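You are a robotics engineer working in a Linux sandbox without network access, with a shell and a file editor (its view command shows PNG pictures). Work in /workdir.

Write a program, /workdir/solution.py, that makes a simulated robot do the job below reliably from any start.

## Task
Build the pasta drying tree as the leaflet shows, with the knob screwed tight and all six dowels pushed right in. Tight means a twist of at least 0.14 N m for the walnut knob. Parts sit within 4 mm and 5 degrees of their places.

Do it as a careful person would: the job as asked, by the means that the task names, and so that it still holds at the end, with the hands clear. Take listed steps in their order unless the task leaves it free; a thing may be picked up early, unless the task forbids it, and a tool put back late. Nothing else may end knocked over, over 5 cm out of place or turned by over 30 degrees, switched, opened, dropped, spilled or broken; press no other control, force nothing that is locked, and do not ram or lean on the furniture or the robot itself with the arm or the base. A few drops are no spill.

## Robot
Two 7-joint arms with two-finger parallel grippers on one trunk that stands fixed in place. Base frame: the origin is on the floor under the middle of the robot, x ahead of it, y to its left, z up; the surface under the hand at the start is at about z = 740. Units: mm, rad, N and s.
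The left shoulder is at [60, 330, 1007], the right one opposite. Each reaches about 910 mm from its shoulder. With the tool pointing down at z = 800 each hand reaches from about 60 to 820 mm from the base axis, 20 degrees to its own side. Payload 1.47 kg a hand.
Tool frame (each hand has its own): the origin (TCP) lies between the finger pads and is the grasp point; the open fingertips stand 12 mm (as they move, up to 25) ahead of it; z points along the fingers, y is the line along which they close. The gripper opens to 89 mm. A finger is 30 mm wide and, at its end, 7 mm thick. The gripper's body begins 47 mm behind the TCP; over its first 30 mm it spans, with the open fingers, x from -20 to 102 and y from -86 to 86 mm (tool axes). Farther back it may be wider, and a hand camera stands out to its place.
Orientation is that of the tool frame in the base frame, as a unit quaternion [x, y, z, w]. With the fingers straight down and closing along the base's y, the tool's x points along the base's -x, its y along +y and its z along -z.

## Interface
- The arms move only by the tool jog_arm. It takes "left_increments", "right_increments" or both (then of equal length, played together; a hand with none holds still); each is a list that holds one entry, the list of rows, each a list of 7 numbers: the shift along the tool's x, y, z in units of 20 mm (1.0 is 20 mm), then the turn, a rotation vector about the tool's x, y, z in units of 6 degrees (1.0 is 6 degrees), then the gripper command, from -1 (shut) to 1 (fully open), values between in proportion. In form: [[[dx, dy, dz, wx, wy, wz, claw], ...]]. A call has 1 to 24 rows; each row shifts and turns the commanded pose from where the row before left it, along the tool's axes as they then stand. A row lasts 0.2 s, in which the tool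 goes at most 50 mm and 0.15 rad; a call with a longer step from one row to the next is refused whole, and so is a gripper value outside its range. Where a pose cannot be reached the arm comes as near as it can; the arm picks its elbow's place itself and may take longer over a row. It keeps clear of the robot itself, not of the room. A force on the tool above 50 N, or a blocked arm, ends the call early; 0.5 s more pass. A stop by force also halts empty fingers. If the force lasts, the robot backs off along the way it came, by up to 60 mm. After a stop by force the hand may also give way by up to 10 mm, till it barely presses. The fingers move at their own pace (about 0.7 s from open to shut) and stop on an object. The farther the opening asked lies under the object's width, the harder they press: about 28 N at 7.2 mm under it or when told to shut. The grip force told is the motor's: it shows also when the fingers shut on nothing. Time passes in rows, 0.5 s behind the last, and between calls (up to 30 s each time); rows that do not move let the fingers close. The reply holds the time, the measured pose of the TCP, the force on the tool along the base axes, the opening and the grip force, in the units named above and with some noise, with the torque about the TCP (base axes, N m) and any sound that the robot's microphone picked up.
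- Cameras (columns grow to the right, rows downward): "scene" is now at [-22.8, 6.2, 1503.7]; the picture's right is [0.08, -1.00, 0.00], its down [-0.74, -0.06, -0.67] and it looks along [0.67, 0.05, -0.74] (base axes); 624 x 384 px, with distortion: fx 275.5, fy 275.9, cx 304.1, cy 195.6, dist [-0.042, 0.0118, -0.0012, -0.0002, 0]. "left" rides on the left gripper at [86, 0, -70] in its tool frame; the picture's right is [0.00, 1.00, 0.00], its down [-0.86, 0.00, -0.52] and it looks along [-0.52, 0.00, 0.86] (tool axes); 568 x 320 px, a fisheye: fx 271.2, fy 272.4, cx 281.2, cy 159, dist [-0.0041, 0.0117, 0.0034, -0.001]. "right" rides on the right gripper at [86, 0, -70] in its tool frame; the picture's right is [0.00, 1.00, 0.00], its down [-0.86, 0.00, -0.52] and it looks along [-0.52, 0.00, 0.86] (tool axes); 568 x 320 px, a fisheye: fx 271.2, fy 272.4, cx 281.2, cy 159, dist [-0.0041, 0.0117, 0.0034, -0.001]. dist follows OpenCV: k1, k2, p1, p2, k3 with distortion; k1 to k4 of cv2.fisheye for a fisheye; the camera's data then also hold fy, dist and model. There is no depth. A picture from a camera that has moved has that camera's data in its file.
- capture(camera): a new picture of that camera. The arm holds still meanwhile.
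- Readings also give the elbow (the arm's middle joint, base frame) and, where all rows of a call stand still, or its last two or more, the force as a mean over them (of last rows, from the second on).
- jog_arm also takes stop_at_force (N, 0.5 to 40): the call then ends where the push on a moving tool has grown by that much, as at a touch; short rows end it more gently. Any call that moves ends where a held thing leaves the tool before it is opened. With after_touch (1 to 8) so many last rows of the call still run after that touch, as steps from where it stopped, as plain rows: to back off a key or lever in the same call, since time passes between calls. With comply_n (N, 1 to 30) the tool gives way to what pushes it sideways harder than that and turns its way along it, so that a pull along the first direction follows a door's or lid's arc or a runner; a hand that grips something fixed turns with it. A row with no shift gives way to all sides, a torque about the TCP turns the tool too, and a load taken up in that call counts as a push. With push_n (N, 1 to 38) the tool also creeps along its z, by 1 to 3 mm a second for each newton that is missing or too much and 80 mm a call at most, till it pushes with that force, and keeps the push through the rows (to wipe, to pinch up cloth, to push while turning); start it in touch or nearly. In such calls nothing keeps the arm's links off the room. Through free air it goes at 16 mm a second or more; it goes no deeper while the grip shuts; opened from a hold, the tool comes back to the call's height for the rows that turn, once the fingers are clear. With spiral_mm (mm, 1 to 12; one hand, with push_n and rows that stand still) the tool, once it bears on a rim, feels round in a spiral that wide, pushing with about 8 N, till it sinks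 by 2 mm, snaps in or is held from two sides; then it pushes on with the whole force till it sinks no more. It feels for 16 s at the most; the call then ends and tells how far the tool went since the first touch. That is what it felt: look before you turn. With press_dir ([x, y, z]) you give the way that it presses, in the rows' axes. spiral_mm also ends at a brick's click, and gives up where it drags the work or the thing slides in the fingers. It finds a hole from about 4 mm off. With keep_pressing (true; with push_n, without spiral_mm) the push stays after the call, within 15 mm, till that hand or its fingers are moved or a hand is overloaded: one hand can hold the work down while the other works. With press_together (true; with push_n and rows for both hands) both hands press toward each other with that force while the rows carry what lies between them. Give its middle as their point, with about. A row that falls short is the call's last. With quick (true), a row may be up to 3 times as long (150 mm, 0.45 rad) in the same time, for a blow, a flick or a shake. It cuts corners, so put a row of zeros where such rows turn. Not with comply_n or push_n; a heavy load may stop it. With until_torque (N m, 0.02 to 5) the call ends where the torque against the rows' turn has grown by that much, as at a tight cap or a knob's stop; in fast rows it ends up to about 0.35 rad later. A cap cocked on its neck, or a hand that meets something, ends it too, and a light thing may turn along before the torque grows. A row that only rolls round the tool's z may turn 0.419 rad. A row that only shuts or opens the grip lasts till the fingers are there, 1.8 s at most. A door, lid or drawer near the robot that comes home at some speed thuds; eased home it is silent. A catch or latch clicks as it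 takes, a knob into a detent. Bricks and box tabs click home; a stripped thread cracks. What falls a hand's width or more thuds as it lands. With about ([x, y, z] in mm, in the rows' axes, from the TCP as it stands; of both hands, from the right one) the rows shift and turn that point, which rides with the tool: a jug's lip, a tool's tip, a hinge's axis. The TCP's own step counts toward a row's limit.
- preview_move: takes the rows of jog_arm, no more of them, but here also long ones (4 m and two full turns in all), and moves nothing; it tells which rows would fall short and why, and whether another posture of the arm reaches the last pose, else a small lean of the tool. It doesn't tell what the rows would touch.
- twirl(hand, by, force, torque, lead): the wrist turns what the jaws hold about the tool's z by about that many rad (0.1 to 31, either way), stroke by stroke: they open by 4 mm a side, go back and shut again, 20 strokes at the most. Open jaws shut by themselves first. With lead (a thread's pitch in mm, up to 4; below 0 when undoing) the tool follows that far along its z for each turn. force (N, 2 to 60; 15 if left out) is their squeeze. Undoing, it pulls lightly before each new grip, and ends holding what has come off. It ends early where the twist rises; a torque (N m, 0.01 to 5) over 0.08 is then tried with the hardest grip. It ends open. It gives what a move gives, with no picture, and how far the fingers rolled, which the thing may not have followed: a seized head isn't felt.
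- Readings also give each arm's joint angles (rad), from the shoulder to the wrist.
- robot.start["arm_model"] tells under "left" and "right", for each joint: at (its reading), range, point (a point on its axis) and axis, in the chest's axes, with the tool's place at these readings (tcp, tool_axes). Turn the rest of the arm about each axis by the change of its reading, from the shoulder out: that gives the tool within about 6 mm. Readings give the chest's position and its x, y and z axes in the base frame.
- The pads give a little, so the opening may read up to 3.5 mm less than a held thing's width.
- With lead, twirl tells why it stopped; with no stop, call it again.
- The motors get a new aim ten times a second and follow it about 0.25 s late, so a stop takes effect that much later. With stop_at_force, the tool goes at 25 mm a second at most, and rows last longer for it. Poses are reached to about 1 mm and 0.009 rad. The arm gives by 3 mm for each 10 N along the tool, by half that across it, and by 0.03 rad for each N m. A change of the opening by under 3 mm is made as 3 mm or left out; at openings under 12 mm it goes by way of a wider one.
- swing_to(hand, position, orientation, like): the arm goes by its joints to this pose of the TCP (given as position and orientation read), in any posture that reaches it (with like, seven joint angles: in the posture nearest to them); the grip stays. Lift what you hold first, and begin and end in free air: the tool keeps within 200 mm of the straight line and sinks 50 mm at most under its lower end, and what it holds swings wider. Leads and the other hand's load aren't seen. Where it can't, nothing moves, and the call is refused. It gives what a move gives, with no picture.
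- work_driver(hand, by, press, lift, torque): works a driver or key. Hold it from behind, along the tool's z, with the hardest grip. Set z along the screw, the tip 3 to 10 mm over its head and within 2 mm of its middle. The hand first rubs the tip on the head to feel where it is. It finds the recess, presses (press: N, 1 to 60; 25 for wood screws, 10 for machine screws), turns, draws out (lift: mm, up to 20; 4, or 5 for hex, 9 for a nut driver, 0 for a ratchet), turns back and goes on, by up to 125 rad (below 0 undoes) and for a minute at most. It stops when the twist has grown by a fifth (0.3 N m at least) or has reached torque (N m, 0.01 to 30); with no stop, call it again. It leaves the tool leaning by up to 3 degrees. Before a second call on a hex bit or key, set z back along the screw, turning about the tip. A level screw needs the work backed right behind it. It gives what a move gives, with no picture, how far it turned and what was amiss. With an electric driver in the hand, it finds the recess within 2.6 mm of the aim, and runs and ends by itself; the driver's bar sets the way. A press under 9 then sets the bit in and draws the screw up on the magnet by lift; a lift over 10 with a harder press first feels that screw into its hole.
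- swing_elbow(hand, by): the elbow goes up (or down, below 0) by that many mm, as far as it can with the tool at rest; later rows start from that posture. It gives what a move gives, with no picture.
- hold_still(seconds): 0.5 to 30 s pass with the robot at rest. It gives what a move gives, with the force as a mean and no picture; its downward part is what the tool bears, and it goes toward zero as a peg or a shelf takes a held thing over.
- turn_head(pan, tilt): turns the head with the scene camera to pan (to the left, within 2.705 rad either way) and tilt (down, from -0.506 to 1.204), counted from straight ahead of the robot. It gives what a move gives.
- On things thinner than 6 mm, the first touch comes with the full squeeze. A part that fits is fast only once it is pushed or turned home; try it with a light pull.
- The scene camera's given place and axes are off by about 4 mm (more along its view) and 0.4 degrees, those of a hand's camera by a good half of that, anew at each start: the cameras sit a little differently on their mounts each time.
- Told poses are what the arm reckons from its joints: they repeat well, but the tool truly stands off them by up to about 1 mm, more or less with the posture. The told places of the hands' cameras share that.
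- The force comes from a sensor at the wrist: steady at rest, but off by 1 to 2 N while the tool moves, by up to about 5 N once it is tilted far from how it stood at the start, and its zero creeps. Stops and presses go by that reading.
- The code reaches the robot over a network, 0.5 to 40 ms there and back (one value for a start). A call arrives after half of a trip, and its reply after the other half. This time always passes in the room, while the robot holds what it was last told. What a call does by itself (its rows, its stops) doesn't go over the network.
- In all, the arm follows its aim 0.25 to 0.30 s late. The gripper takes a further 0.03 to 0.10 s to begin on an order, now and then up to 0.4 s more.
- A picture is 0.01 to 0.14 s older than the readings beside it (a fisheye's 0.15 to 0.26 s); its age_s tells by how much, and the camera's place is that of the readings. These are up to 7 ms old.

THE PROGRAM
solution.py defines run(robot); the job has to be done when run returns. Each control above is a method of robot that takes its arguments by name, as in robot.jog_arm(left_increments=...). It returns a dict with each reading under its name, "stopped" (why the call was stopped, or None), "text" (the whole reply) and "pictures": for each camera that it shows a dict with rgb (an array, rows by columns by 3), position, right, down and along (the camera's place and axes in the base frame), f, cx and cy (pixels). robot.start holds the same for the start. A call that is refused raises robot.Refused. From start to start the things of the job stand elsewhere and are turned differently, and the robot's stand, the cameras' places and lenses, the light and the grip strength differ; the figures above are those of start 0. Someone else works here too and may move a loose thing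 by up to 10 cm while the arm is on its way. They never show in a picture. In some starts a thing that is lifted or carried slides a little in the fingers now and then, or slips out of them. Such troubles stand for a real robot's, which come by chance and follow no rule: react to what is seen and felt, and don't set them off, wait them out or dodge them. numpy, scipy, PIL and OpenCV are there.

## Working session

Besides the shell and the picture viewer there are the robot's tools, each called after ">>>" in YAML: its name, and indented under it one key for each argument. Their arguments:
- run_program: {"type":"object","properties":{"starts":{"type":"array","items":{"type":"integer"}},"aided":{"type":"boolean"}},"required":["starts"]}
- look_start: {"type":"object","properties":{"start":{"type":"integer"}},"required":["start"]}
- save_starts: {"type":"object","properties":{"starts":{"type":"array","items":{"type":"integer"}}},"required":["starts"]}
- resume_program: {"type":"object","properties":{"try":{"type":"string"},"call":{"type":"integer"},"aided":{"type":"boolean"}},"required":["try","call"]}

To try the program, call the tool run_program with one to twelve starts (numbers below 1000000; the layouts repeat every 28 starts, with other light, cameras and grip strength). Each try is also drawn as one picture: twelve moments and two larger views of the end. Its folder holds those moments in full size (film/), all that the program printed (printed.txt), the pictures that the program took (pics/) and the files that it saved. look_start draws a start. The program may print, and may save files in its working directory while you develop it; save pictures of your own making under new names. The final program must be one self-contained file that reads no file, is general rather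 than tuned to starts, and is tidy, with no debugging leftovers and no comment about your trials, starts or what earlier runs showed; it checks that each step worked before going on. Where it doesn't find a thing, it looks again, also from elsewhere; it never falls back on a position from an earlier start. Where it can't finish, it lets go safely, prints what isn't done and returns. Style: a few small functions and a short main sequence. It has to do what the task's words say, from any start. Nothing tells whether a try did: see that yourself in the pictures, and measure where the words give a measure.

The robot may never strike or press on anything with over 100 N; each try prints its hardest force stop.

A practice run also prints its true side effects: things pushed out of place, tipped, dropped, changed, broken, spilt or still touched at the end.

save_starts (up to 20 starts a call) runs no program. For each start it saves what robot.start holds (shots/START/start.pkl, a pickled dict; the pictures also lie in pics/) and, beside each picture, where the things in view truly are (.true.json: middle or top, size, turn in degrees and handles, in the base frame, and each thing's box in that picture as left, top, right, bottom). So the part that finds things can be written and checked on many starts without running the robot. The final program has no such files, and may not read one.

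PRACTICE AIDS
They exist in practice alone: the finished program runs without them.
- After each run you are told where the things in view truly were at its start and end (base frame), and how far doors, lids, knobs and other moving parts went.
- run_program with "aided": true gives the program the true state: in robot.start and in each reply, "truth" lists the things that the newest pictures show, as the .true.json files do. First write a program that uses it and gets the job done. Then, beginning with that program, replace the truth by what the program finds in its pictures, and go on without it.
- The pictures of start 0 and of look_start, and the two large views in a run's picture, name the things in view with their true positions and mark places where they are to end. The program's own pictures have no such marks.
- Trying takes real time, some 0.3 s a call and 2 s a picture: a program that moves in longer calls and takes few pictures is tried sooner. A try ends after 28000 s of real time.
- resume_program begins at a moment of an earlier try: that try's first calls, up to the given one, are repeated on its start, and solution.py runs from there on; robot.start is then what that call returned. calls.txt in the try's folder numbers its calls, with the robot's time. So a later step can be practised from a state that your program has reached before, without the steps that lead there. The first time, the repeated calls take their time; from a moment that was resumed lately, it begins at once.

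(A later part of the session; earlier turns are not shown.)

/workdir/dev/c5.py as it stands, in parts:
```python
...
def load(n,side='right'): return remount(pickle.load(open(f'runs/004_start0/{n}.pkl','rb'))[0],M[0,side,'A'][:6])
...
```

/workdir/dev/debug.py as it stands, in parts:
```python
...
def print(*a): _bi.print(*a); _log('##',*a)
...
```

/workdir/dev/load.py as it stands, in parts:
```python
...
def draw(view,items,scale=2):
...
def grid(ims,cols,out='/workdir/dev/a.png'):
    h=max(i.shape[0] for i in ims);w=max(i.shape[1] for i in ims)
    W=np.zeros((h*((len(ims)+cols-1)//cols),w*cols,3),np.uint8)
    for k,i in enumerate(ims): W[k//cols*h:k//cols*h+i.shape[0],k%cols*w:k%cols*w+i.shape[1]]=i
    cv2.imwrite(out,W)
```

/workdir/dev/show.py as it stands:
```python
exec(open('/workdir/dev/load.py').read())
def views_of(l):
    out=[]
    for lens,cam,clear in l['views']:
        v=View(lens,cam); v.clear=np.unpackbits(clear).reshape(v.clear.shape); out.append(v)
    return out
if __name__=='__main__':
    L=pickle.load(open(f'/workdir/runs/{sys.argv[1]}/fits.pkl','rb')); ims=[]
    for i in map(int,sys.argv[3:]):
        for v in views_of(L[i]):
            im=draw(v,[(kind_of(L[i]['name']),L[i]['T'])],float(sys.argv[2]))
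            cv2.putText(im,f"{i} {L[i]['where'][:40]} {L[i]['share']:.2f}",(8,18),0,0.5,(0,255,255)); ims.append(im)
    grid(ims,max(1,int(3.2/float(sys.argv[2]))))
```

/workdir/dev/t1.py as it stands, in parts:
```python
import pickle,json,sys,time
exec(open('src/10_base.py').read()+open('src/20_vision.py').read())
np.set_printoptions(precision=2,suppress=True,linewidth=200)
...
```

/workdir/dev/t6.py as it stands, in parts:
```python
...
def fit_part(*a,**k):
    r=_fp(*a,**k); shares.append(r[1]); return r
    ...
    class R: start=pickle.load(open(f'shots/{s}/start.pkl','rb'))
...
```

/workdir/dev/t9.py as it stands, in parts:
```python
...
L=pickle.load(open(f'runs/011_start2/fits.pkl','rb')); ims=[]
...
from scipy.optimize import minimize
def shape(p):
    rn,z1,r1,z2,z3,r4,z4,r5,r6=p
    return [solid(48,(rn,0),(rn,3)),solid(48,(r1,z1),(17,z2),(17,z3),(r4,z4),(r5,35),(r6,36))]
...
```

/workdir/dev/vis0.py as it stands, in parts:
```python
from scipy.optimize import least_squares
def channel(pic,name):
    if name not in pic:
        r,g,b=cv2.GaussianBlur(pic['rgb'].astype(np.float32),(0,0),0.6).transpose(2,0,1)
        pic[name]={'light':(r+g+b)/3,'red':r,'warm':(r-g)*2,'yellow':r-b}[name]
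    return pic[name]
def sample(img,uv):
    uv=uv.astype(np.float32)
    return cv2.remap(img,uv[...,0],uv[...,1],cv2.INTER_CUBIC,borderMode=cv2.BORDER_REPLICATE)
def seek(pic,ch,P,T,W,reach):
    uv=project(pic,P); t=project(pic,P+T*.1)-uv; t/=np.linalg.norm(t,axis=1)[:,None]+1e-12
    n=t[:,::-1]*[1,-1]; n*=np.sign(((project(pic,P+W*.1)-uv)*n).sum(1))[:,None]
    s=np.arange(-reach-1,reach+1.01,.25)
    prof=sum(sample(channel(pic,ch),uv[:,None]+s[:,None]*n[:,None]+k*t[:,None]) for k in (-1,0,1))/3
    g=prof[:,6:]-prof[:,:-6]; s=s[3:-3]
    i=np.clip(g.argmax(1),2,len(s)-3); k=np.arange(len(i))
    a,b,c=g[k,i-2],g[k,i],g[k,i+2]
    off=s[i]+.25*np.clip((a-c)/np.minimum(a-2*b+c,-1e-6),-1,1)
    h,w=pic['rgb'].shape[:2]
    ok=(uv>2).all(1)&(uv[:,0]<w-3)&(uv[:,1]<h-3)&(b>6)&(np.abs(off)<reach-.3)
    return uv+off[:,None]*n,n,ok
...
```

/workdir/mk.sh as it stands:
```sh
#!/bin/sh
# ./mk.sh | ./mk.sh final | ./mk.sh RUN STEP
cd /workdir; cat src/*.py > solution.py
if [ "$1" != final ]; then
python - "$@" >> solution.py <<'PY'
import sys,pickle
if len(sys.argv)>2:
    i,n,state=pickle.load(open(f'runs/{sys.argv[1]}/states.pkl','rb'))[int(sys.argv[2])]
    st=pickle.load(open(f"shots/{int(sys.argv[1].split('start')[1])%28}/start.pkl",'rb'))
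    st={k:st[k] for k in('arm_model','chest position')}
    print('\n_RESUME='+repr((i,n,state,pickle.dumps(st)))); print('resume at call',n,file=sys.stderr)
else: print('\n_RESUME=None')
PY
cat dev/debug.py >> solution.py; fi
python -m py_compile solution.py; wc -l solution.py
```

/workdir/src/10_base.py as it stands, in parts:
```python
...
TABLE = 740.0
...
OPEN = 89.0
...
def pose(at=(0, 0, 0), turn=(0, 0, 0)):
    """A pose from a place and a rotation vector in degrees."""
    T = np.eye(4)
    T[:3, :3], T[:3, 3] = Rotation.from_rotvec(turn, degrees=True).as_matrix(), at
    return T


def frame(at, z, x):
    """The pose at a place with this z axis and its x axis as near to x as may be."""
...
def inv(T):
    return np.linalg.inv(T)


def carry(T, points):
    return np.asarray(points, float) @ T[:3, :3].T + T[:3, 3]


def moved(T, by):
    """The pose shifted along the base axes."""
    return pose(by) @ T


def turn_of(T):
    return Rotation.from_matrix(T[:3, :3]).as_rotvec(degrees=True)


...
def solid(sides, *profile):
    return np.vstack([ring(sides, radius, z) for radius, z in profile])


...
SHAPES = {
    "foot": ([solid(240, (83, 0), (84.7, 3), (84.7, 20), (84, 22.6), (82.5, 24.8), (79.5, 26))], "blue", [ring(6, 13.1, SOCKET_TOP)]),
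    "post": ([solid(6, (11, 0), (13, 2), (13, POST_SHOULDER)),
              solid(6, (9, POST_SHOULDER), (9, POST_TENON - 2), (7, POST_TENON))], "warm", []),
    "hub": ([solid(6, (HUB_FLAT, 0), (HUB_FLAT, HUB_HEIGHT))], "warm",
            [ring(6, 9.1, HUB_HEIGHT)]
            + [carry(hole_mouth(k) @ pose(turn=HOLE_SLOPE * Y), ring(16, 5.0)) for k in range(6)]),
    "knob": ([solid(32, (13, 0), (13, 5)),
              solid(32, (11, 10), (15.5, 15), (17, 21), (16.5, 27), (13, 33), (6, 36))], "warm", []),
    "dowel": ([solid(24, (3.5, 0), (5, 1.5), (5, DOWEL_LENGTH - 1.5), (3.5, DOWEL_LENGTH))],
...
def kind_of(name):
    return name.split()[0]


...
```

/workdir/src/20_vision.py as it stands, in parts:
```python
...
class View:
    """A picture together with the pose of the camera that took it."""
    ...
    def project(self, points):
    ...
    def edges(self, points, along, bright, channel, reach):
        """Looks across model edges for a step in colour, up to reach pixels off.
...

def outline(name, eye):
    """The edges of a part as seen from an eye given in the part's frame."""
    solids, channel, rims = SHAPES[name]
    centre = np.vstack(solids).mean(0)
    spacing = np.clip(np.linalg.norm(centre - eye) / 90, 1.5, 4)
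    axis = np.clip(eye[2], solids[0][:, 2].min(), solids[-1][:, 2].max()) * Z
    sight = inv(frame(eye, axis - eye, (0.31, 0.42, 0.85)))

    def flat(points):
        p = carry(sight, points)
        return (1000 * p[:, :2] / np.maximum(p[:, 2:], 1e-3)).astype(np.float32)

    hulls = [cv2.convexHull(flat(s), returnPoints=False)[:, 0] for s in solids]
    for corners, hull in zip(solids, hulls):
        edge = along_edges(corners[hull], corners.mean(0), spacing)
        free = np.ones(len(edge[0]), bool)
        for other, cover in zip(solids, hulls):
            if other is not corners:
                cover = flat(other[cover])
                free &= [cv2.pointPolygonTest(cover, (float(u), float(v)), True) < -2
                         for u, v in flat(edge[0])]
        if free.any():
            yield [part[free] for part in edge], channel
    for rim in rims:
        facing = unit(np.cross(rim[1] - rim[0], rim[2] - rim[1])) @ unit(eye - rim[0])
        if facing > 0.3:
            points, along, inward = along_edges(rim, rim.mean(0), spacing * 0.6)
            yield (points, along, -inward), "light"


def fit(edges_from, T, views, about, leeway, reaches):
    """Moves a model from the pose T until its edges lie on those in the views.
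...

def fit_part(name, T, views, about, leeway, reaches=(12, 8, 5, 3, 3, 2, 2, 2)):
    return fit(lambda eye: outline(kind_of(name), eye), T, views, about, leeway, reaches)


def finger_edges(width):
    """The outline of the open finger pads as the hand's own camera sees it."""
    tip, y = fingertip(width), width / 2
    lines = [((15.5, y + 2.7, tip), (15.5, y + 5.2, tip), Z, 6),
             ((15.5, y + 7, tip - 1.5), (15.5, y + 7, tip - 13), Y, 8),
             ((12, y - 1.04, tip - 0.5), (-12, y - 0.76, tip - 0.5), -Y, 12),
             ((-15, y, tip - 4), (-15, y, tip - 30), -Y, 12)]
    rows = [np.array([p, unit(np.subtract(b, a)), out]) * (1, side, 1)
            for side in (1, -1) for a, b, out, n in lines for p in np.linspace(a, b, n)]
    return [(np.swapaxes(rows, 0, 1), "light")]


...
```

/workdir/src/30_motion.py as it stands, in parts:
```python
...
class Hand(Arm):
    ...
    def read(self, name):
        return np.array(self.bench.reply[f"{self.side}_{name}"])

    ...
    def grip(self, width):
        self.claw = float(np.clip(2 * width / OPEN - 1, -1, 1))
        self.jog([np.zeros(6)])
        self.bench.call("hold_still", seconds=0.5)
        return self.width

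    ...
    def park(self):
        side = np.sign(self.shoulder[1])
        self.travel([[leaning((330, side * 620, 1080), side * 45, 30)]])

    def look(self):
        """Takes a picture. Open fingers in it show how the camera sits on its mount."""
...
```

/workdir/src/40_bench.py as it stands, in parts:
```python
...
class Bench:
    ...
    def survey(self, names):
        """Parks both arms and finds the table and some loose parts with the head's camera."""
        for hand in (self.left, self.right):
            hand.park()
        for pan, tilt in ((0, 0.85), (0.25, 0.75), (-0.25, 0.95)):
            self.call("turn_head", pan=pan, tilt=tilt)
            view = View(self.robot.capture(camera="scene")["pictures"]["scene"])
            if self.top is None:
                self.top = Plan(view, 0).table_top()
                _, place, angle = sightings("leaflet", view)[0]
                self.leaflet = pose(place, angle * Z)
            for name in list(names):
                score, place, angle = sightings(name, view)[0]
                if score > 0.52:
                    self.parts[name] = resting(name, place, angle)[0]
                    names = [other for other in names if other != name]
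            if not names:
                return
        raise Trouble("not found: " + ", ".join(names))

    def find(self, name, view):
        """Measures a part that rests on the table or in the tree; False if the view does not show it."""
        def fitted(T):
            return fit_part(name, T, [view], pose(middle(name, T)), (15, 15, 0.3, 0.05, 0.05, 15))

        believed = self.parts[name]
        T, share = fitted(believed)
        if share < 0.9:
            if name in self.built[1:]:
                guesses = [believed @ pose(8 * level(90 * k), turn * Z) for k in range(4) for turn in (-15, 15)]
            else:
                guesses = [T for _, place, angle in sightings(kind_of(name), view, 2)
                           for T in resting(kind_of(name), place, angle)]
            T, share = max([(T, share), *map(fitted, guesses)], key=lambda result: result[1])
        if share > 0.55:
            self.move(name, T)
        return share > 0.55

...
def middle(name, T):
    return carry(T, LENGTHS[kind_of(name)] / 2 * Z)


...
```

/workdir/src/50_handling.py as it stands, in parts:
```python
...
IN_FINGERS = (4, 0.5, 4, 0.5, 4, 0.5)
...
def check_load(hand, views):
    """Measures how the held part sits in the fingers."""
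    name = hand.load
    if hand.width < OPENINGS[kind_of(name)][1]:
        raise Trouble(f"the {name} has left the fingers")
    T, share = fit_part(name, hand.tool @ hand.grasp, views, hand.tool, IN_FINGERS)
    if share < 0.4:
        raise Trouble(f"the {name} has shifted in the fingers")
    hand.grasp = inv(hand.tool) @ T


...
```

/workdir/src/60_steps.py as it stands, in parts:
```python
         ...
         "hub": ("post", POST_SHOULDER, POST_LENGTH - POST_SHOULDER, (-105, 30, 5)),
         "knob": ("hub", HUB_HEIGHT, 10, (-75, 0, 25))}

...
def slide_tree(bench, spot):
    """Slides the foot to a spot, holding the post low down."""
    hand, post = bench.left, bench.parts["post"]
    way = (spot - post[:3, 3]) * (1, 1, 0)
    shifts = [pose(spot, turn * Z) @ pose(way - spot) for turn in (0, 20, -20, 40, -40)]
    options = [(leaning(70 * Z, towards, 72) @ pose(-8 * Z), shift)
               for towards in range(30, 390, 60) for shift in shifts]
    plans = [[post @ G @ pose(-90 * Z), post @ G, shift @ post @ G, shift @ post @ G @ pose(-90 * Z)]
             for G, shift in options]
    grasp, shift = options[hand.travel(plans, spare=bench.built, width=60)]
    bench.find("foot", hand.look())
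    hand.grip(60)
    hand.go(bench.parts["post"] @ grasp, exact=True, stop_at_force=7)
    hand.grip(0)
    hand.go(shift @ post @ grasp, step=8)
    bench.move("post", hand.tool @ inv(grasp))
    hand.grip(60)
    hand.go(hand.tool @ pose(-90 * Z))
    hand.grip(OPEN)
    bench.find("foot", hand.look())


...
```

View /workdir/dev/a.png

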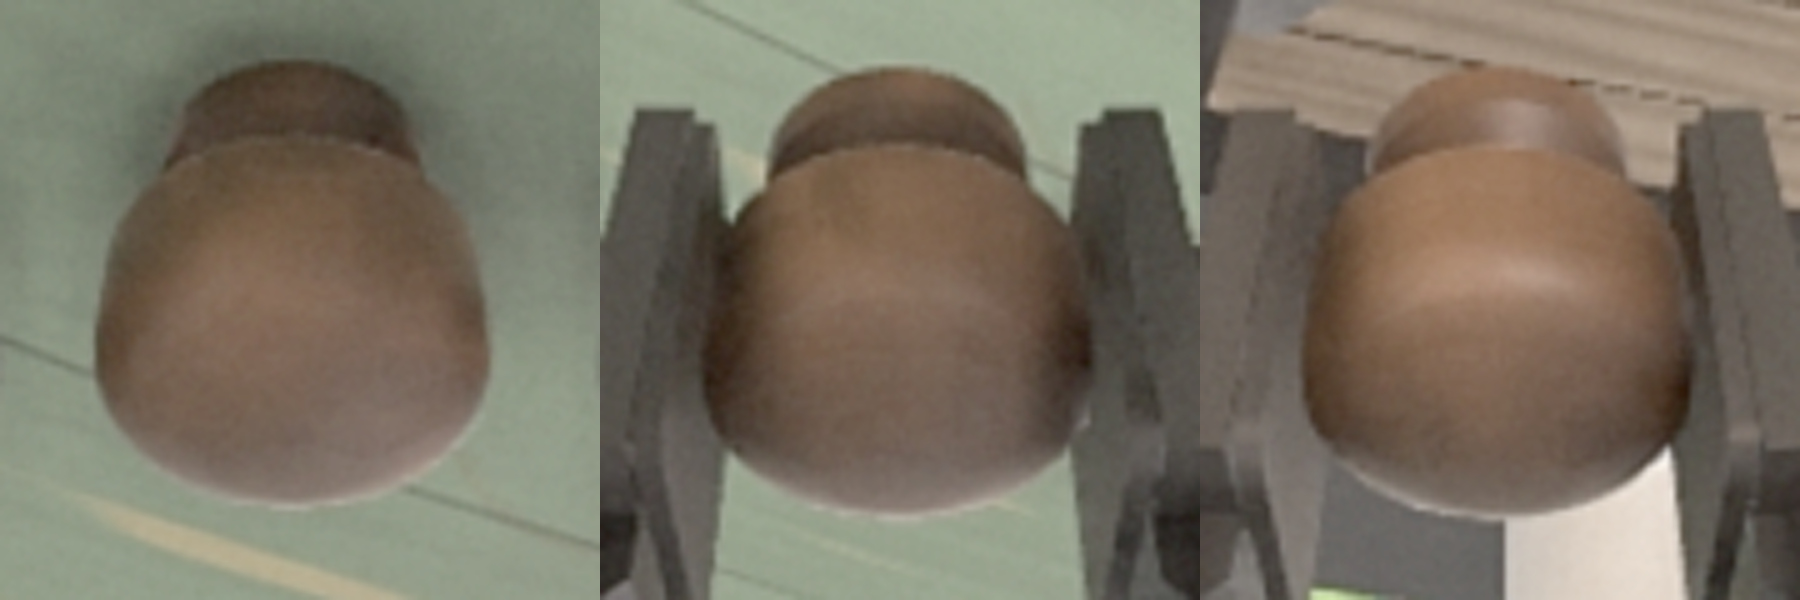

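```bash
cd /workdir && python - <<'EOF'
s=open('dev/t9.py').read()
s=s[:s.index('def shape(p)')]+'''
from scipy.optimize import least_squares
def shape(p):
    rn,rn2,z2,z3,z4,z5=p
    return [solid(48,(rn,0),(rn2,10)),solid(48,(17,z2),(17,z3),(13,z4),(7,z5))]
V=[(views_of(L[i])[0],L[i]['T']) for i in (37,38,45)]
def cost(p):
    SHAPES['knob']=(shape(p[:6]),'warm',[]); tot=0;n=0
    for k,(v,T) in enumerate(V):
        T=moved(T,(p[6+2*k],p[7+2*k],0))
        for (pt,a,b),ch in outline('knob',carry(inv(T),v.camera[:3,3])):
            f,nn,iv,g=v.edges(carry(T,pt),a@T[:3,:3].T,b@T[:3,:3].T,'warm',3)
            m=((v.project(carry(T,pt))-f)*nn).sum(1)[iv]; tot+=np.minimum(m**2,2).sum(); n+=len(m)
    return tot/n
for p in ([13,12,15,29,33,35.5],[13,12,17,27,32,35]):
  p=np.array(p+[0]*6,float); print(cost(p))
  r=minimize(cost,p,method='Powell',options=dict(maxfev=1200,xtol=0.05),bounds=[(a-2.5,a+2.5) for a in p]); print(r.fun,r.x)
cost(r.x)
grid([draw(v,[('knob',moved(T,(r.x[6+2*k],r.x[7+2*k],0)))],5)[400:1500,1100:1700] for k,(v,T) in enumerate(V)],3)
'''
open('dev/t9.py','w').write(s)
EOF
python dev/t9.py
```

```text
0.7291113765818749
0.24752430768164255 [13.02 12.63 16.78 27.25 32.75 34.47  0.45  0.21 -0.01  0.01 -0.21 -0.17]
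0.42909353496509167
0.25126026365919213 [12.95 12.25 16.92 27.59 32.59 33.52  0.46  0.27  0.02  0.03 -0.22 -0.2 ]
```

```bash
cd /workdir && python - <<'EOF'
def sub(f,a,b):
    s=open(f).read(); assert a in s,(f,a); open(f,'w').write(s.replace(a,b))
sub('src/10_base.py','''    "knob": ([solid(32, (13, 0), (13, 5)),
              solid(32, (11, 10), (15.5, 15), (17, 21), (16.5, 27), (13, 33), (6, 36))], "warm", []),''',
'''    "knob": ([solid(32, (13, 0), (12.5, 10)), solid(32, (17, 17), (17, 27.5), (13, 32.7), (7, 35))], "any", []),''')
EOF
python dev/t6.py | cut -c1-40 | paste - - -; cat > dev/t8.py <<'EOF'
exec(open('/workdir/dev/show.py').read().split("if __name__")[0])
run=sys.argv[1]; L=pickle.load(open(f'runs/{run}/fits.pkl','rb'))
for i in map(int,sys.argv[2:]):
    l=L[i]; R,s=fit_part(l['name'],l['T0'],views_of(l),l['about'],l['leeway']); d=inv(l['about'])@R@inv(l['T0'])@l['about']
    print(i,l['name'],round(l['share'],2),'->',round(s,2),middle(l['name'],R),d[:3,3],turn_of(d))
EOF
python dev/t8.py 011_start2 30 37 38 45 60
```

```text
 0 | knob 0.36 0.37  6.0  2.5  0.0 | hub	 1 | knob 0.87 0.91 -0.3  1.2  0.0 | hub	 2 | knob 0.84 0.85  1.3 -0.0  0.0 | hub
 3 | knob 0.86 0.87 -0.4 -0.0  0.0 | hub	 4 | knob 0.89 0.92 -0.3 -0.7  0.0 | hub	 5 | knob 0.67 0.79  1.0  0.2  0.0 | hub
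 6 | knob 0.00 0.69  0.4  0.8  0.0 | hub	 7 | knob 0.78 0.81 -0.6  0.6  0.0 | hub	 8 | knob 0.84 0.89 -0.8 -0.9  0.0 | hub
 9 | knob 0.62 0.63  2.6 -1.0  0.0 | hub	10 | knob 0.76 0.86  0.1  1.2  0.0 | hub	11 | knob 0.78 0.83  0.4 -0.7  0.0 | hub
13 | knob 0.22 0.23 -3.5  3.5  0.0 | hub	14 | knob 0.23 0.56 -1.0  0.3  0.0 | hub	17 | knob 0.79 0.80 -0.6 -0.1  0.0 | hub
19 | knob 0.90 0.90  0.2 -0.6  0.0 | hub	20 | knob 0.33 0.76  0.0 -0.6  0.0 | hub	21 | knob 0.87 0.91 -0.4  0.8  0.0 | hub
22 | knob 0.76 0.76 -0.7  0.0  0.0 | hub	23 | knob 0.78 0.79  0.1  0.3  0.0 | hub	25 | knob 0.72 0.79  0.5  0.1  0.0 | hub
30 knob 0.87 -> 0.7 [ 748.56 -191.25  757.96] [ 6.06  6.25 -0.04] [-0.   0.  -7.3]
37 knob 0.9 -> 0.68 [ 749.07 -191.36  758.01] [ 1.22  0.1  -0.03] [ 0.    0.   -2.21]
38 knob 0.54 -> 0.61 [ 747.99 -191.24  757.9 ] [-0.31  0.15 -0.18] [ 0.   0.  -5.6]
45 knob 0.79 -> 0.85 [ 746.75 -192.1   826.87] [-1.27  0.32  1.83] [-0.11 -0.65  0.  ]
60 knob 0.32 -> 0.77 [ 483.11 -191.02 1112.17] [ 0.35  0.02 -0.75] [0.05 0.43 0.  ]
```

```bash
cd /workdir && python - <<'EOF'
def sub(f,a,b):
    s=open(f).read(); assert a in s,(f,a); open(f,'w').write(s.replace(a,b))
sub('src/10_base.py','(7, 35))], "any", []),','(7, 35))], "warm", []),')
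sub('src/20_vision.py','''def outline(name, eye):
    """The edges of a part as seen from an eye given in the part's frame."""
    solids, channel, rims = SHAPES[name]
''','''def outline(name, eye, channel=None):
    """The edges of a part as seen from an eye given in the part's frame."""
    solids, usual, rims = SHAPES[name]
''')
sub('src/20_vision.py','yield [part[free] for part in edge], channel','yield [part[free] for part in edge], channel or usual')
sub('src/20_vision.py','''def fit_part(name, T, views, about, leeway, reaches=(12, 8, 5, 3, 3, 2, 2, 2)):
    return fit(lambda eye: outline(kind_of(name), eye), T, views, about, leeway, reaches)''',
'''def fit_part(name, T, views, about, leeway, channel=None):
    return fit(lambda eye: outline(kind_of(name), eye, channel), T, views, about, leeway, (12, 8, 5, 3, 3, 2, 2, 2))''')
sub('src/50_handling.py','''    T, share = fit_part(name, hand.tool @ hand.grasp, views, hand.tool, IN_FINGERS)
    if share < 0.4:
''','''    T, share = best(fit_part(name, hand.tool @ hand.grasp, views, hand.tool, IN_FINGERS, channel)
                    for channel in (None, "any"))
    if share < 0.4:
''')
sub('src/40_bench.py','max([(T, share), *map(fitted, guesses)], key=lambda result: result[1])','best([(T, share), *map(fitted, guesses)])')
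sub('src/20_vision.py','''def finger_edges(width):''','''def best(fits):
    return max(fits, key=lambda result: result[1])


def finger_edges(width):''')
sub('src/60_steps.py','''    bench.find("foot", hand.look())
    hand.grip(60)
''','''    hand.grip(60)
''')
sub('src/60_steps.py','''    hand.grip(OPEN)
    bench.find("foot", hand.look())
''','''    hand.park()
''')
sub('src/60_steps.py','(-75, 0, 25))}','(-62, 0, 45))}')
EOF
python dev/t6.py | cut -c1-36 | paste - - -;python dev/t8.py 011_start2 30 37 38 45 60; ./mk.sh 011_start2 4
```

```text
 0 | knob 0.78 0.89  1.0  1.0  0.0 |	 1 | knob 0.81 0.91  0.3  1.3  0.0 |	 2 | knob 0.97 0.97  1.7  0.3  0.0 |
 3 | knob 0.56 0.56  0.6 -0.1  0.0 |	 4 | knob 0.75 0.87  0.5 -0.4  0.0 |	 5 | knob 0.83 0.90  1.6  0.3  0.0 |
 6 | knob 0.93 0.93  1.0  0.8  0.0 |	 7 | knob 0.89 0.92 -0.3  0.6  0.0 |	 8 | knob 0.49 0.49 12.0 -8.0  0.0 |
 9 | knob 0.15 0.87  0.9 -1.2  0.0 |	10 | knob 0.53 0.63  1.0  1.5  0.0 |	11 | knob 0.93 0.93  0.7 -0.3  0.0 |
13 | knob 0.86 0.86  0.0 -0.4  0.0 |	14 | knob 0.54 0.54  7.5 -5.5  0.0 |	17 | knob 0.81 0.89 -0.0  0.1  0.0 |
19 | knob 0.93 0.93  0.3 -0.5  0.0 |	20 | knob 0.00 0.93  0.1 -0.3  0.0 |	21 | knob 0.95 0.95 -0.4  1.0  0.0 |
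22 | knob 0.48 0.53  0.0 -2.5  0.0 |	23 | knob 0.94 0.94  0.5  0.6  0.0 |	25 | knob 0.82 0.85  1.2  0.4  0.0 |
30 knob 0.87 -> 0.97 [ 748.34 -191.24  757.94] [ 5.84  6.26 -0.06] [-0.    0.   -2.56]
37 knob 0.9 -> 0.96 [ 748.8  -191.16  757.99] [ 0.95  0.3  -0.05] [ 0.    0.   -7.89]
38 knob 0.54 -> 0.84 [ 747.99 -191.32  757.96] [-0.31  0.08 -0.12] [ 0.    0.   -3.61]
45 knob 0.79 -> 0.87 [ 747.55 -191.63  828.4 ] [-0.44  0.32  0.29] [-0.09 -0.29  0.  ]
60 knob 0.32 -> 0.36 [ 482.84 -191.18 1111.8 ] [-0.09  0.09 -0.4 ] [-0.08  0.92 -0.  ]
994 solution.pyresume at call 108
```

```bash
cd /workdir && cat > dev/t10.py <<'EOF'
exec(open('/workdir/dev/load.py').read())
D=pickle.load(open('dev/fits.pkl','rb')); ims=[]
for s,n,lens,cam,clear,T,t in D:
    if n=='knob' and s in (3,8,10,14,22,0):
        v=View(lens,cam); T=pose((*t['centre'][:2],TABLE)); R,sh=fit_part('knob',T,[v],pose(middle('knob',T)),(15,15,.3,.05,.05,15))
        u,w=(v.project(middle('knob',T))*8).astype(int)
        ims.append(draw(v,[('knob',R)],8)[w-300:w+300,u-300:u+300]); print(s,sh,R[:3,3]-T[:3,3],turn_of(R))
grid(ims,3)
EOF
python dev/t10.py
```

```text
0 0.7331209977665062 [ 1.28  0.95 -0.04] [ 0.   -0.   -3.18]
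3 0.5712812783477564 [ 0.61 -0.07 -0.03] [ 0.   -0.   -0.85]
8 0.5202907203431472 [ 0.24 -0.38 -0.03] [-0.   -0.   -1.55]
10 0.5628715974367421 [ 1.05  1.52 -0.03] [-0.   -0.   -3.18]
14 0.5733558067037118 [ 0.37  0.62 -0.03] [ 0.   -0.    0.08]
22 0.49993276847769774 [-0.22  0.38 -0.02] [ 0.    0.   -1.25]
```

View /workdir/dev/a.png

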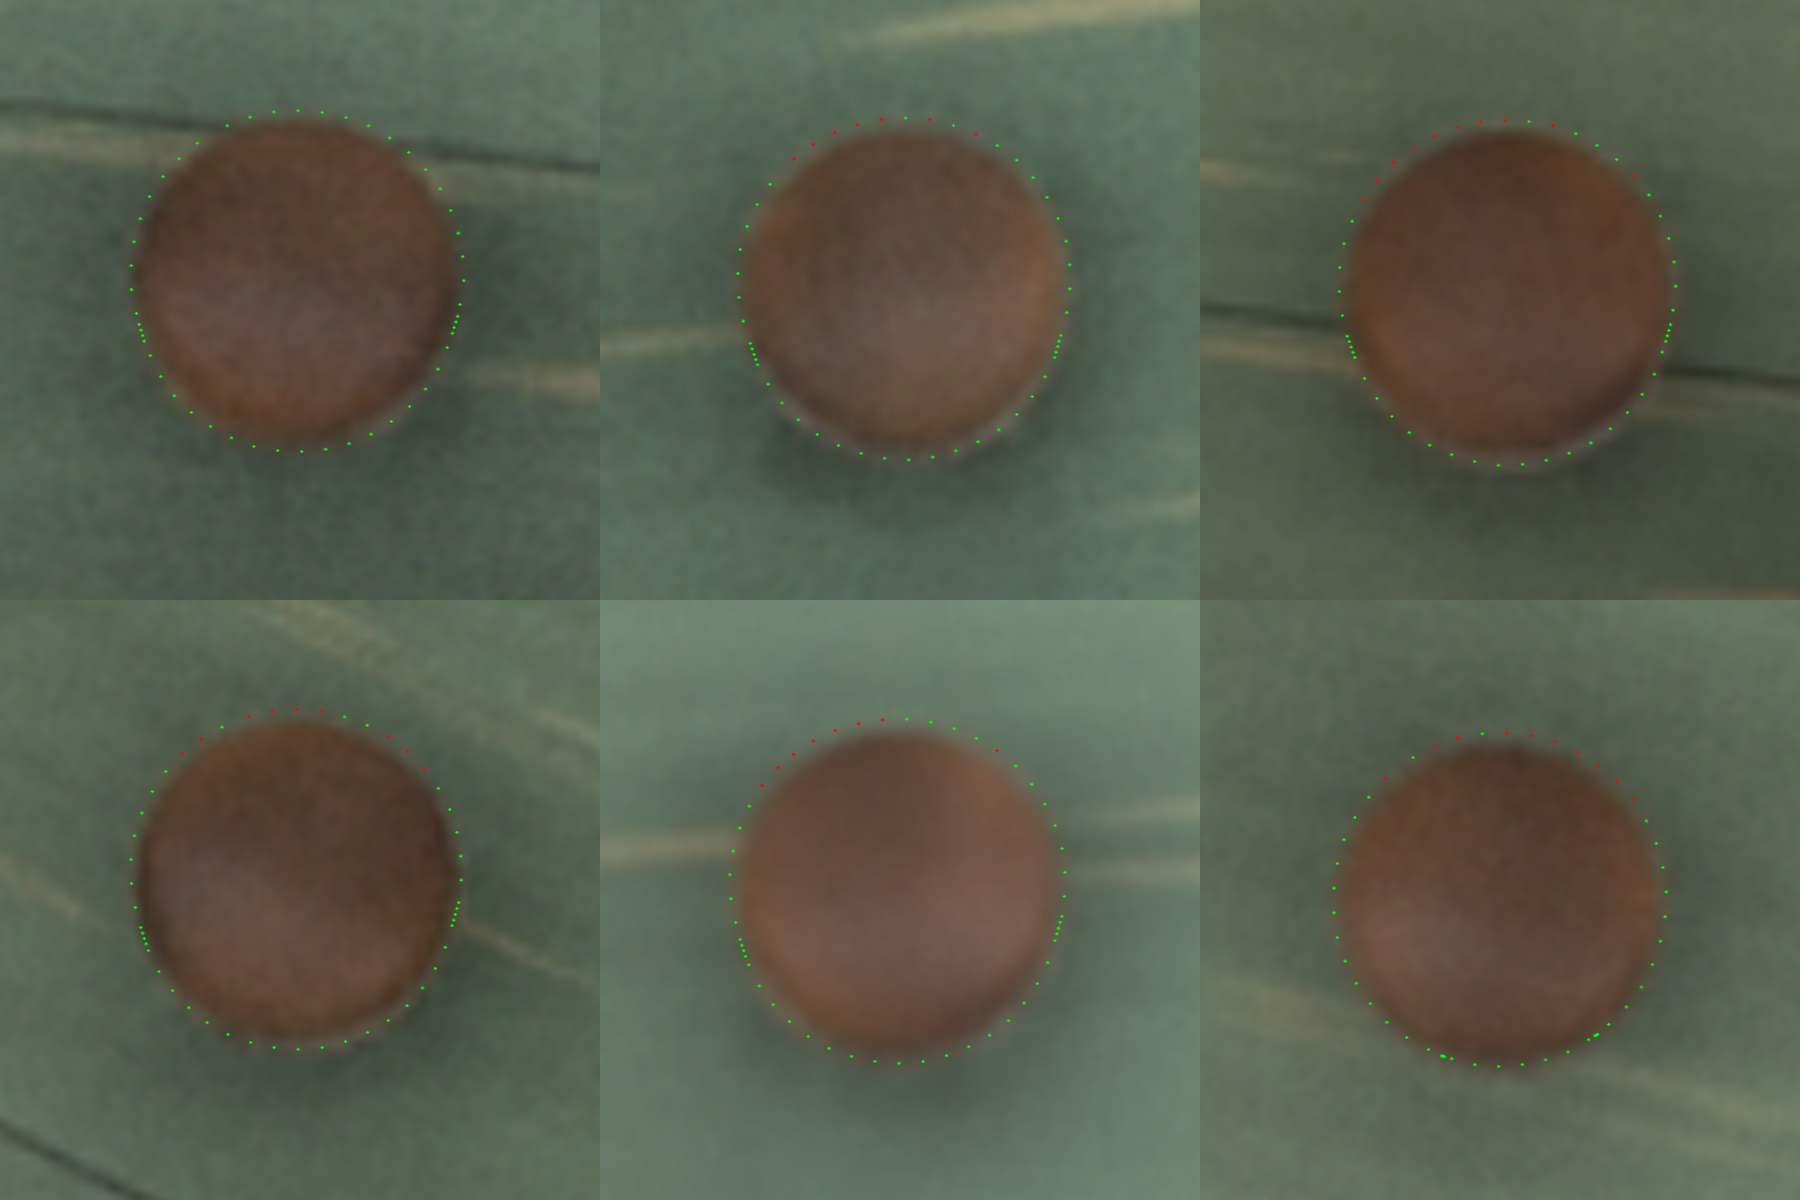

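```bash
cd /workdir && cat > dev/t9.py <<'EOF'
exec(open('/workdir/dev/show.py').read().split("if __name__")[0])
from scipy.optimize import minimize
L=pickle.load(open(f'runs/011_start2/fits.pkl','rb'))
V=[(views_of(L[i])[0],L[i]['T'],3) for i in (30,37,38,45)]
for s,n,lens,cam,clear,T,t in pickle.load(open('dev/fits.pkl','rb')):
    if n=='knob' and s%2==0:
        v=View(lens,cam); T=pose((*t['centre'][:2],TABLE)); V.append((v,fit_part('knob',T,[v],pose(middle('knob',T)),(15,15,.3,.05,.05,15))[0],1))
def shape(p):
    rn,rn2,r2,z2,r3,z3,z4,z5=p
    return [solid(32,(rn,0),(rn2,10)),solid(32,(r2,z2),(r3,z3),(13,z4),(7,z5))]
def cost(p):
    SHAPES['knob']=(shape(p),'warm',[]); tot=0
    for v,T,w in V:
        M=[];N=[]
        for (pt,a,b),ch in outline('knob',carry(inv(T),v.camera[:3,3])):
            f,nn,iv,g=v.edges(carry(T,pt),a@T[:3,:3].T,b@T[:3,:3].T,'warm',3)
            M.append(((v.project(carry(T,pt))-f)*nn).sum(1)[iv]); N.append(nn[iv])
        m=np.clip(np.concatenate(M),-2,2); n=np.vstack(N); m=m-n@np.linalg.lstsq(n,m,rcond=None)[0]
        tot+=w*np.minimum(m**2,2).mean()
    return tot/sum(w for *_,w in V)
p=np.array([13,12.5,16.6,17,16.6,27.5,32.5,34.5]); print(cost(p))
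r=minimize(cost,p,method='Powell',options=dict(maxfev=500,xtol=0.1),bounds=[(a-2,a+2) for a in p]); print(r.fun,r.x)
EOF
python dev/t9.py
```

```text
0.15917157995335177
0.12032068181608184 [12.89 12.42 16.68 16.71 16.6  28.22 32.97 34.48]
```

```bash
cd /workdir && sed -i 's/solid(32, (13, 0), (12.5, 10)), solid(32, (17, 17), (17, 27.5), (13, 32.7), (7, 35))/solid(32, (13, 0), (12.5, 10)), solid(32, (16.6, 17), (16.6, 28), (13, 33), (7, 34.5))/' src/10_base.py && python dev/t6.py | cut -c1-36 | paste - - -;python dev/t8.py 011_start2 30 37 38 45 60; ./mk.sh 011_start2 4
```

```text
 0 | knob 0.96 0.96  0.8  0.9  0.0 |	 1 | knob 0.97 0.97 -0.1  1.2  0.0 |	 2 | knob 0.99 0.99  1.6  0.2  0.0 |
 3 | knob 0.95 0.95 -0.1  0.0  0.0 |	 4 | knob 0.99 0.99  0.1 -0.4  0.0 |	 5 | knob 0.97 0.97  1.3  0.3  0.0 |
 6 | knob 1.00 1.00  0.7  0.7  0.0 |	 7 | knob 1.00 1.00 -0.4  0.7  0.0 |	 8 | knob 0.97 0.97 -0.4 -0.6  0.0 |
 9 | knob 0.98 0.98  0.8 -1.2  0.0 |	10 | knob 0.99 0.99  0.4  1.2  0.0 |	11 | knob 0.97 0.97  0.6 -0.3  0.0 |
13 | knob 0.99 0.99 -0.3 -0.3  0.0 |	14 | knob 0.93 0.93 -0.4  0.6  0.0 |	17 | knob 0.99 0.99 -0.3  0.1  0.0 |
19 | knob 1.00 1.00  0.3 -0.4  0.0 |	20 | knob 0.00 1.00  0.1 -0.2  0.0 |	21 | knob 1.00 1.00 -0.4  0.9  0.0 |
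22 | knob 0.98 0.98 -0.7  0.3  0.0 |	23 | knob 0.98 0.98  0.4  0.5  0.0 |	25 | knob 0.97 0.97  0.8  0.4  0.0 |
30 knob 0.87 -> 1.0 [ 748.34 -191.21  758.02] [5.84 6.29 0.02] [-0.    0.   -0.69]
37 knob 0.9 -> 0.98 [ 748.81 -191.13  758.04] [ 0.95  0.33 -0.  ] [-0.    0.    0.16]
38 knob 0.54 -> 0.67 [ 748.25 -191.18  758.12] [-0.04  0.21  0.05] [-0.    0.    6.91]
45 knob 0.79 -> 0.84 [ 747.52 -191.62  828.06] [-0.18  0.29  0.64] [-0.11 -1.37  0.  ]
60 knob 0.32 -> 0.37 [ 483.09 -191.12 1111.76] [ 0.55  0.08 -0.34] [-0.06 -0.53 -0.  ]
994 solution.pyresume at call 108
```

>>> resume_program:
  try: "011_start2"
  call: 108
  aided: true

```text
start 2: the program ran to its end; ended at 359 s after 31 calls; force stops 0; side effects: none; picture: runs/012_start2/film.png
truly, at the start (base frame, mm): marble foot middle [627.0, -56.0, 772.0], turned -87.0 degrees; beech post middle [610.0, -445.0, 753.0], turned 108.0 degrees; six-sided hub middle [760.0, -340.0, 758.0], turned 20.0 degrees; birch dowel middle [499.0, 172.0, 757.0], turned 11.0 degrees; birch dowel middle [538.0, 180.0, 757.0], turned 11.0 degrees; birch dowel middle [577.0, 187.0, 757.0], turned 11.0 degrees; birch dowel middle [618.0, 195.0, 757.0], turned -169.0 degrees; birch dowel middle [656.0, 202.0, 757.0], turned 11.0 degrees; birch dowel middle [695.0, 209.0, 757.0], turned 11.0 degrees; walnut knob middle [748.0, -191.0, 758.0], turned 55.0 degrees; dowel rest middle [598.0, 191.0, 748.0], turned -79.0 degrees
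truly, at the end (base frame, mm): marble foot middle [554.0, -163.0, 772.0], turned -89.0 degrees; beech post middle [554.0, -163.0, 922.0], turned -29.0 degrees; six-sided hub middle [554.0, -163.0, 1052.0], turned 92.0 degrees; birch dowel middle [499.0, 172.0, 757.0], turned 11.0 degrees; birch dowel middle [538.0, 180.0, 757.0], turned 11.0 degrees; birch dowel middle [577.0, 187.0, 757.0], turned 11.0 degrees; birch dowel middle [618.0, 195.0, 757.0], turned -169.0 degrees; birch dowel middle [656.0, 202.0, 757.0], turned 11.0 degrees; birch dowel middle [695.0, 209.0, 757.0], turned 11.0 degrees; walnut knob middle [554.0, -163.0, 1088.0], turned 31.0 degrees
SEAT knob [ 0.1 -0.5  6.1]
SEAT knob [-2.4  0.7  3.1]
SEAT knob [-5.4  2.4  2.3]
SEAT knob [-5.4  0.4  2.7]
```

```bash
cd /workdir && W=640 dev/lg 012_start2 120 | grep -v "FIT.*share 0.[0-5]" | sed 's/^\(.*FIT.\{150\}\).*/\1/'; grep "truth" runs/012_start2/log.txt | tail -2 | cut -c1-120
```

```text
121 t175 jog_arm l go<slide_tree  [503.8 -98.6 864. ] F [-0.4  0.   0.2] M [0.03, 0.02, 0.04] w 59.7  
125 == STEP 5 screw_knob
129    FIT 1 knob best<check_load<hold_over<screw_knob share 0.70 mid [ 493.7 -187.6 1133.8] moved [ 0.9 -0.  -0.6] [ 0.  -0.8  0. ]
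129    FIT 3 hub find<hold_over<screw_knob share 0.97 mid [ 553.4 -162.7 1051.4] moved [-1.6  3.  -0.3] [-0.  -0.  15.8]
129    FIT 4 hub find<hold_over<screw_knob share 0.98 mid [ 553.5 -162.8 1051.4] moved [-1.5  2.9 -0.3] [ -0.   -0.  -14.2]
130 t189 jog_arm r go<hold_over<screw_knob  [ 552.7 -162.3 1132.5] F [-0.8  0.4 -0.3] M [-0.06, -0.13, -0.01] w 33.6  
131    FIT 12 knob best<check_load<hold_over<screw_knob share 0.78 mid [ 553.6 -161.9 1117.7] moved [-0.1  0.2  0.2] [-0.  -0.1  0. ]
132 t190 jog_arm r go<hold_over<screw_knob  [ 551.4 -164.1 1116.1] F [-0.5  0.5 -0.1] M [-0.07, -0.08, 0.0] w 33.6  
133 t193 jog_arm r press<screw_knob {'push_n': 6, 'press_dir': [-0.05, -0.0, 1.0]} [ 552.  -163.6 1108.3] F [-0.5  0.2  5.5] M [-0.05, 0.04, -0.01] w 33.6  
133 ## SEAT knob [ 0.1 -0.5  6.1]
134 t257 twirl r screw_knob {'by': 31, 'force': 15, 'torque': 0.2, 'lead': 1.0} [ 548.6 -162.1 1105.3] F [-0.2  0.   0. ] M [0.0, -0.03, 0.0] w 49.2  fingers rolled: 18.326 | strokes: 7
134 ## SEAT knob [-2.4  0.7  3.1]
135 t320 twirl r screw_knob {'by': 31, 'force': 15, 'torque': 0.2, 'lead': 1.0} [ 545.8 -160.6 1104.4] F [-0.1  0.2  0.2] M [-0.02, -0.03, -0.01] w 50.0  fingers rolled: 15.533 | strokes: 6
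135 ## SEAT knob [-5.4  2.4  2.3]
136 t355 twirl r screw_knob {'by': 31, 'force': 15, 'torque': 0.2, 'lead': 1.0} [ 546.7 -162.2 1104.9] F [-0.5  0.   0.2] M [-0.01, -0.08, -0.02] w 50.0 STOP the twist at the wrist rose to the torque asked for fingers rolled: 4.171 | strokes: 4 | stopped: the twist at the wrist rose to the torque asked for
136 ## SEAT knob [-5.4  0.4  2.7]
137 t356 jog_arm r grip<let_go<screw_knob  [ 546.7 -162.2 1104.9] F [-0.4  0.1  0.2] M [-0.03, -0.07, -0.01] w 72.0  
139 t359 jog_arm r go<let_go<screw_knob  [ 542.8 -161.7 1206.2] F [-0.6  0.  -0.1] M [-0.01, -0.11, 0.0] w 72.0  
129    truth right foot [554, -163, 772] -89/0; post [554, -163, 922] -29/0; hub [554, -163, 1052] 91/0; dowel [499, 172
131    truth right foot [554, -163, 772] -89/0; post [554, -163, 922] -29/0; hub [554, -163, 1052] 91/0; dowel [499, 172
```

```bash
cd /workdir && tail -4 runs/012_start2/calls.txt && cat > solution.py <<'EOF'
import numpy as np
def run(robot):
    def jog(rows,**k): return robot.jog_arm(right_increments=[rows],**k)
    r=robot.hold_still(seconds=1); print('free',r['right_moment'],r['right_position'])
    m0=r['right_moment'][2]
    jog([[0,0,0,0,0,0,-1]]); r=robot.hold_still(seconds=1); print('shut',r['right_moment'],r['right_wrist_force'],r['right_gripper_force'])
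    from scipy.spatial.transform import Rotation as R
    a0=R.from_quat(r['right_orientation']); out=[]
    for i in range(34):
        r=jog([[0,0,0,0,0,0.25 if i<14 else 0.7,-1]]+[[0,0,0,0,0,0,-1]]*3)
        a=(a0.inv()*R.from_quat(r['right_orientation'])).as_rotvec(degrees=True)[2]
        s=[l for l in r['text'].split('\n') if 'sound' in l or 'crack' in l or 'hear' in l]
        out.append(f"{a:.1f}:{r['right_moment'][2]-m0:.2f}{s or ''}")
    print(' '.join(out))
EOF
```

```text
136 354.6 s twirl
137 355.8 s jog_arm
138 356.8 s hold_still
139 359.2 s jog_arm
```

>>> resume_program:
  try: "012_start2"
  call: 136

```text
start 2: the program ran to its end; ended at 405 s after 37 calls; force stops 0; side effects: tree knob is still touched; picture: runs/013_start2/film.png
truly, at the start (base frame, mm): marble foot middle [627.0, -56.0, 772.0], turned -87.0 degrees; beech post middle [610.0, -445.0, 753.0], turned 108.0 degrees; six-sided hub middle [760.0, -340.0, 758.0], turned 20.0 degrees; birch dowel middle [499.0, 172.0, 757.0], turned 11.0 degrees; birch dowel middle [538.0, 180.0, 757.0], turned 11.0 degrees; birch dowel middle [577.0, 187.0, 757.0], turned 11.0 degrees; birch dowel middle [618.0, 195.0, 757.0], turned -169.0 degrees; birch dowel middle [656.0, 202.0, 757.0], turned 11.0 degrees; birch dowel middle [695.0, 209.0, 757.0], turned 11.0 degrees; walnut knob middle [748.0, -191.0, 758.0], turned 55.0 degrees; dowel rest middle [598.0, 191.0, 748.0], turned -79.0 degrees
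truly, at the end (base frame, mm): marble foot middle [550.0, -165.0, 772.0], turned -94.0 degrees; beech post middle [550.0, -165.0, 922.0], turned -36.0 degrees; six-sided hub middle [549.0, -166.0, 1052.0], turned 84.0 degrees; birch dowel middle [499.0, 172.0, 757.0], turned 11.0 degrees; birch dowel middle [538.0, 180.0, 757.0], turned 11.0 degrees; birch dowel middle [577.0, 187.0, 757.0], turned 11.0 degrees; birch dowel middle [618.0, 195.0, 757.0], turned -169.0 degrees; birch dowel middle [656.0, 202.0, 757.0], turned 11.0 degrees; birch dowel middle [695.0, 209.0, 757.0], turned 11.0 degrees; walnut knob middle [550.0, -166.0, 1088.0], turned 23.0 degrees
free [0.0, -0.1, -0.01] [546.6, -162.1, 1104.8]
shut [0.01, -0.08, 0.0] [-0.4, -0.1, 0.4] 28.1
1.0:0.13 2.2:0.30 3.3:0.44 5.0:0.47 6.3:0.45 8.0:0.47 9.7:0.46 11.1:0.44 12.5:0.42 13.8:0.43 15.3:0.42 17.0:0.39 18.4:0.37 20.4:0.32 24.5:0.30 28.5:0.42 32.4:0.53 37.0:0.45 41.2:0.38 45.5:0.35 49.8:0.32 53.4:0.41 57.7:0.54 62.2:0.44 66.3:0.38 70.7:0.24 74.6:0.35 78.8:0.51 82.9:0.47 87.2:0.41 91.6:0.34 95.8:0.32 99.7:0.47 103.8:0.50
```

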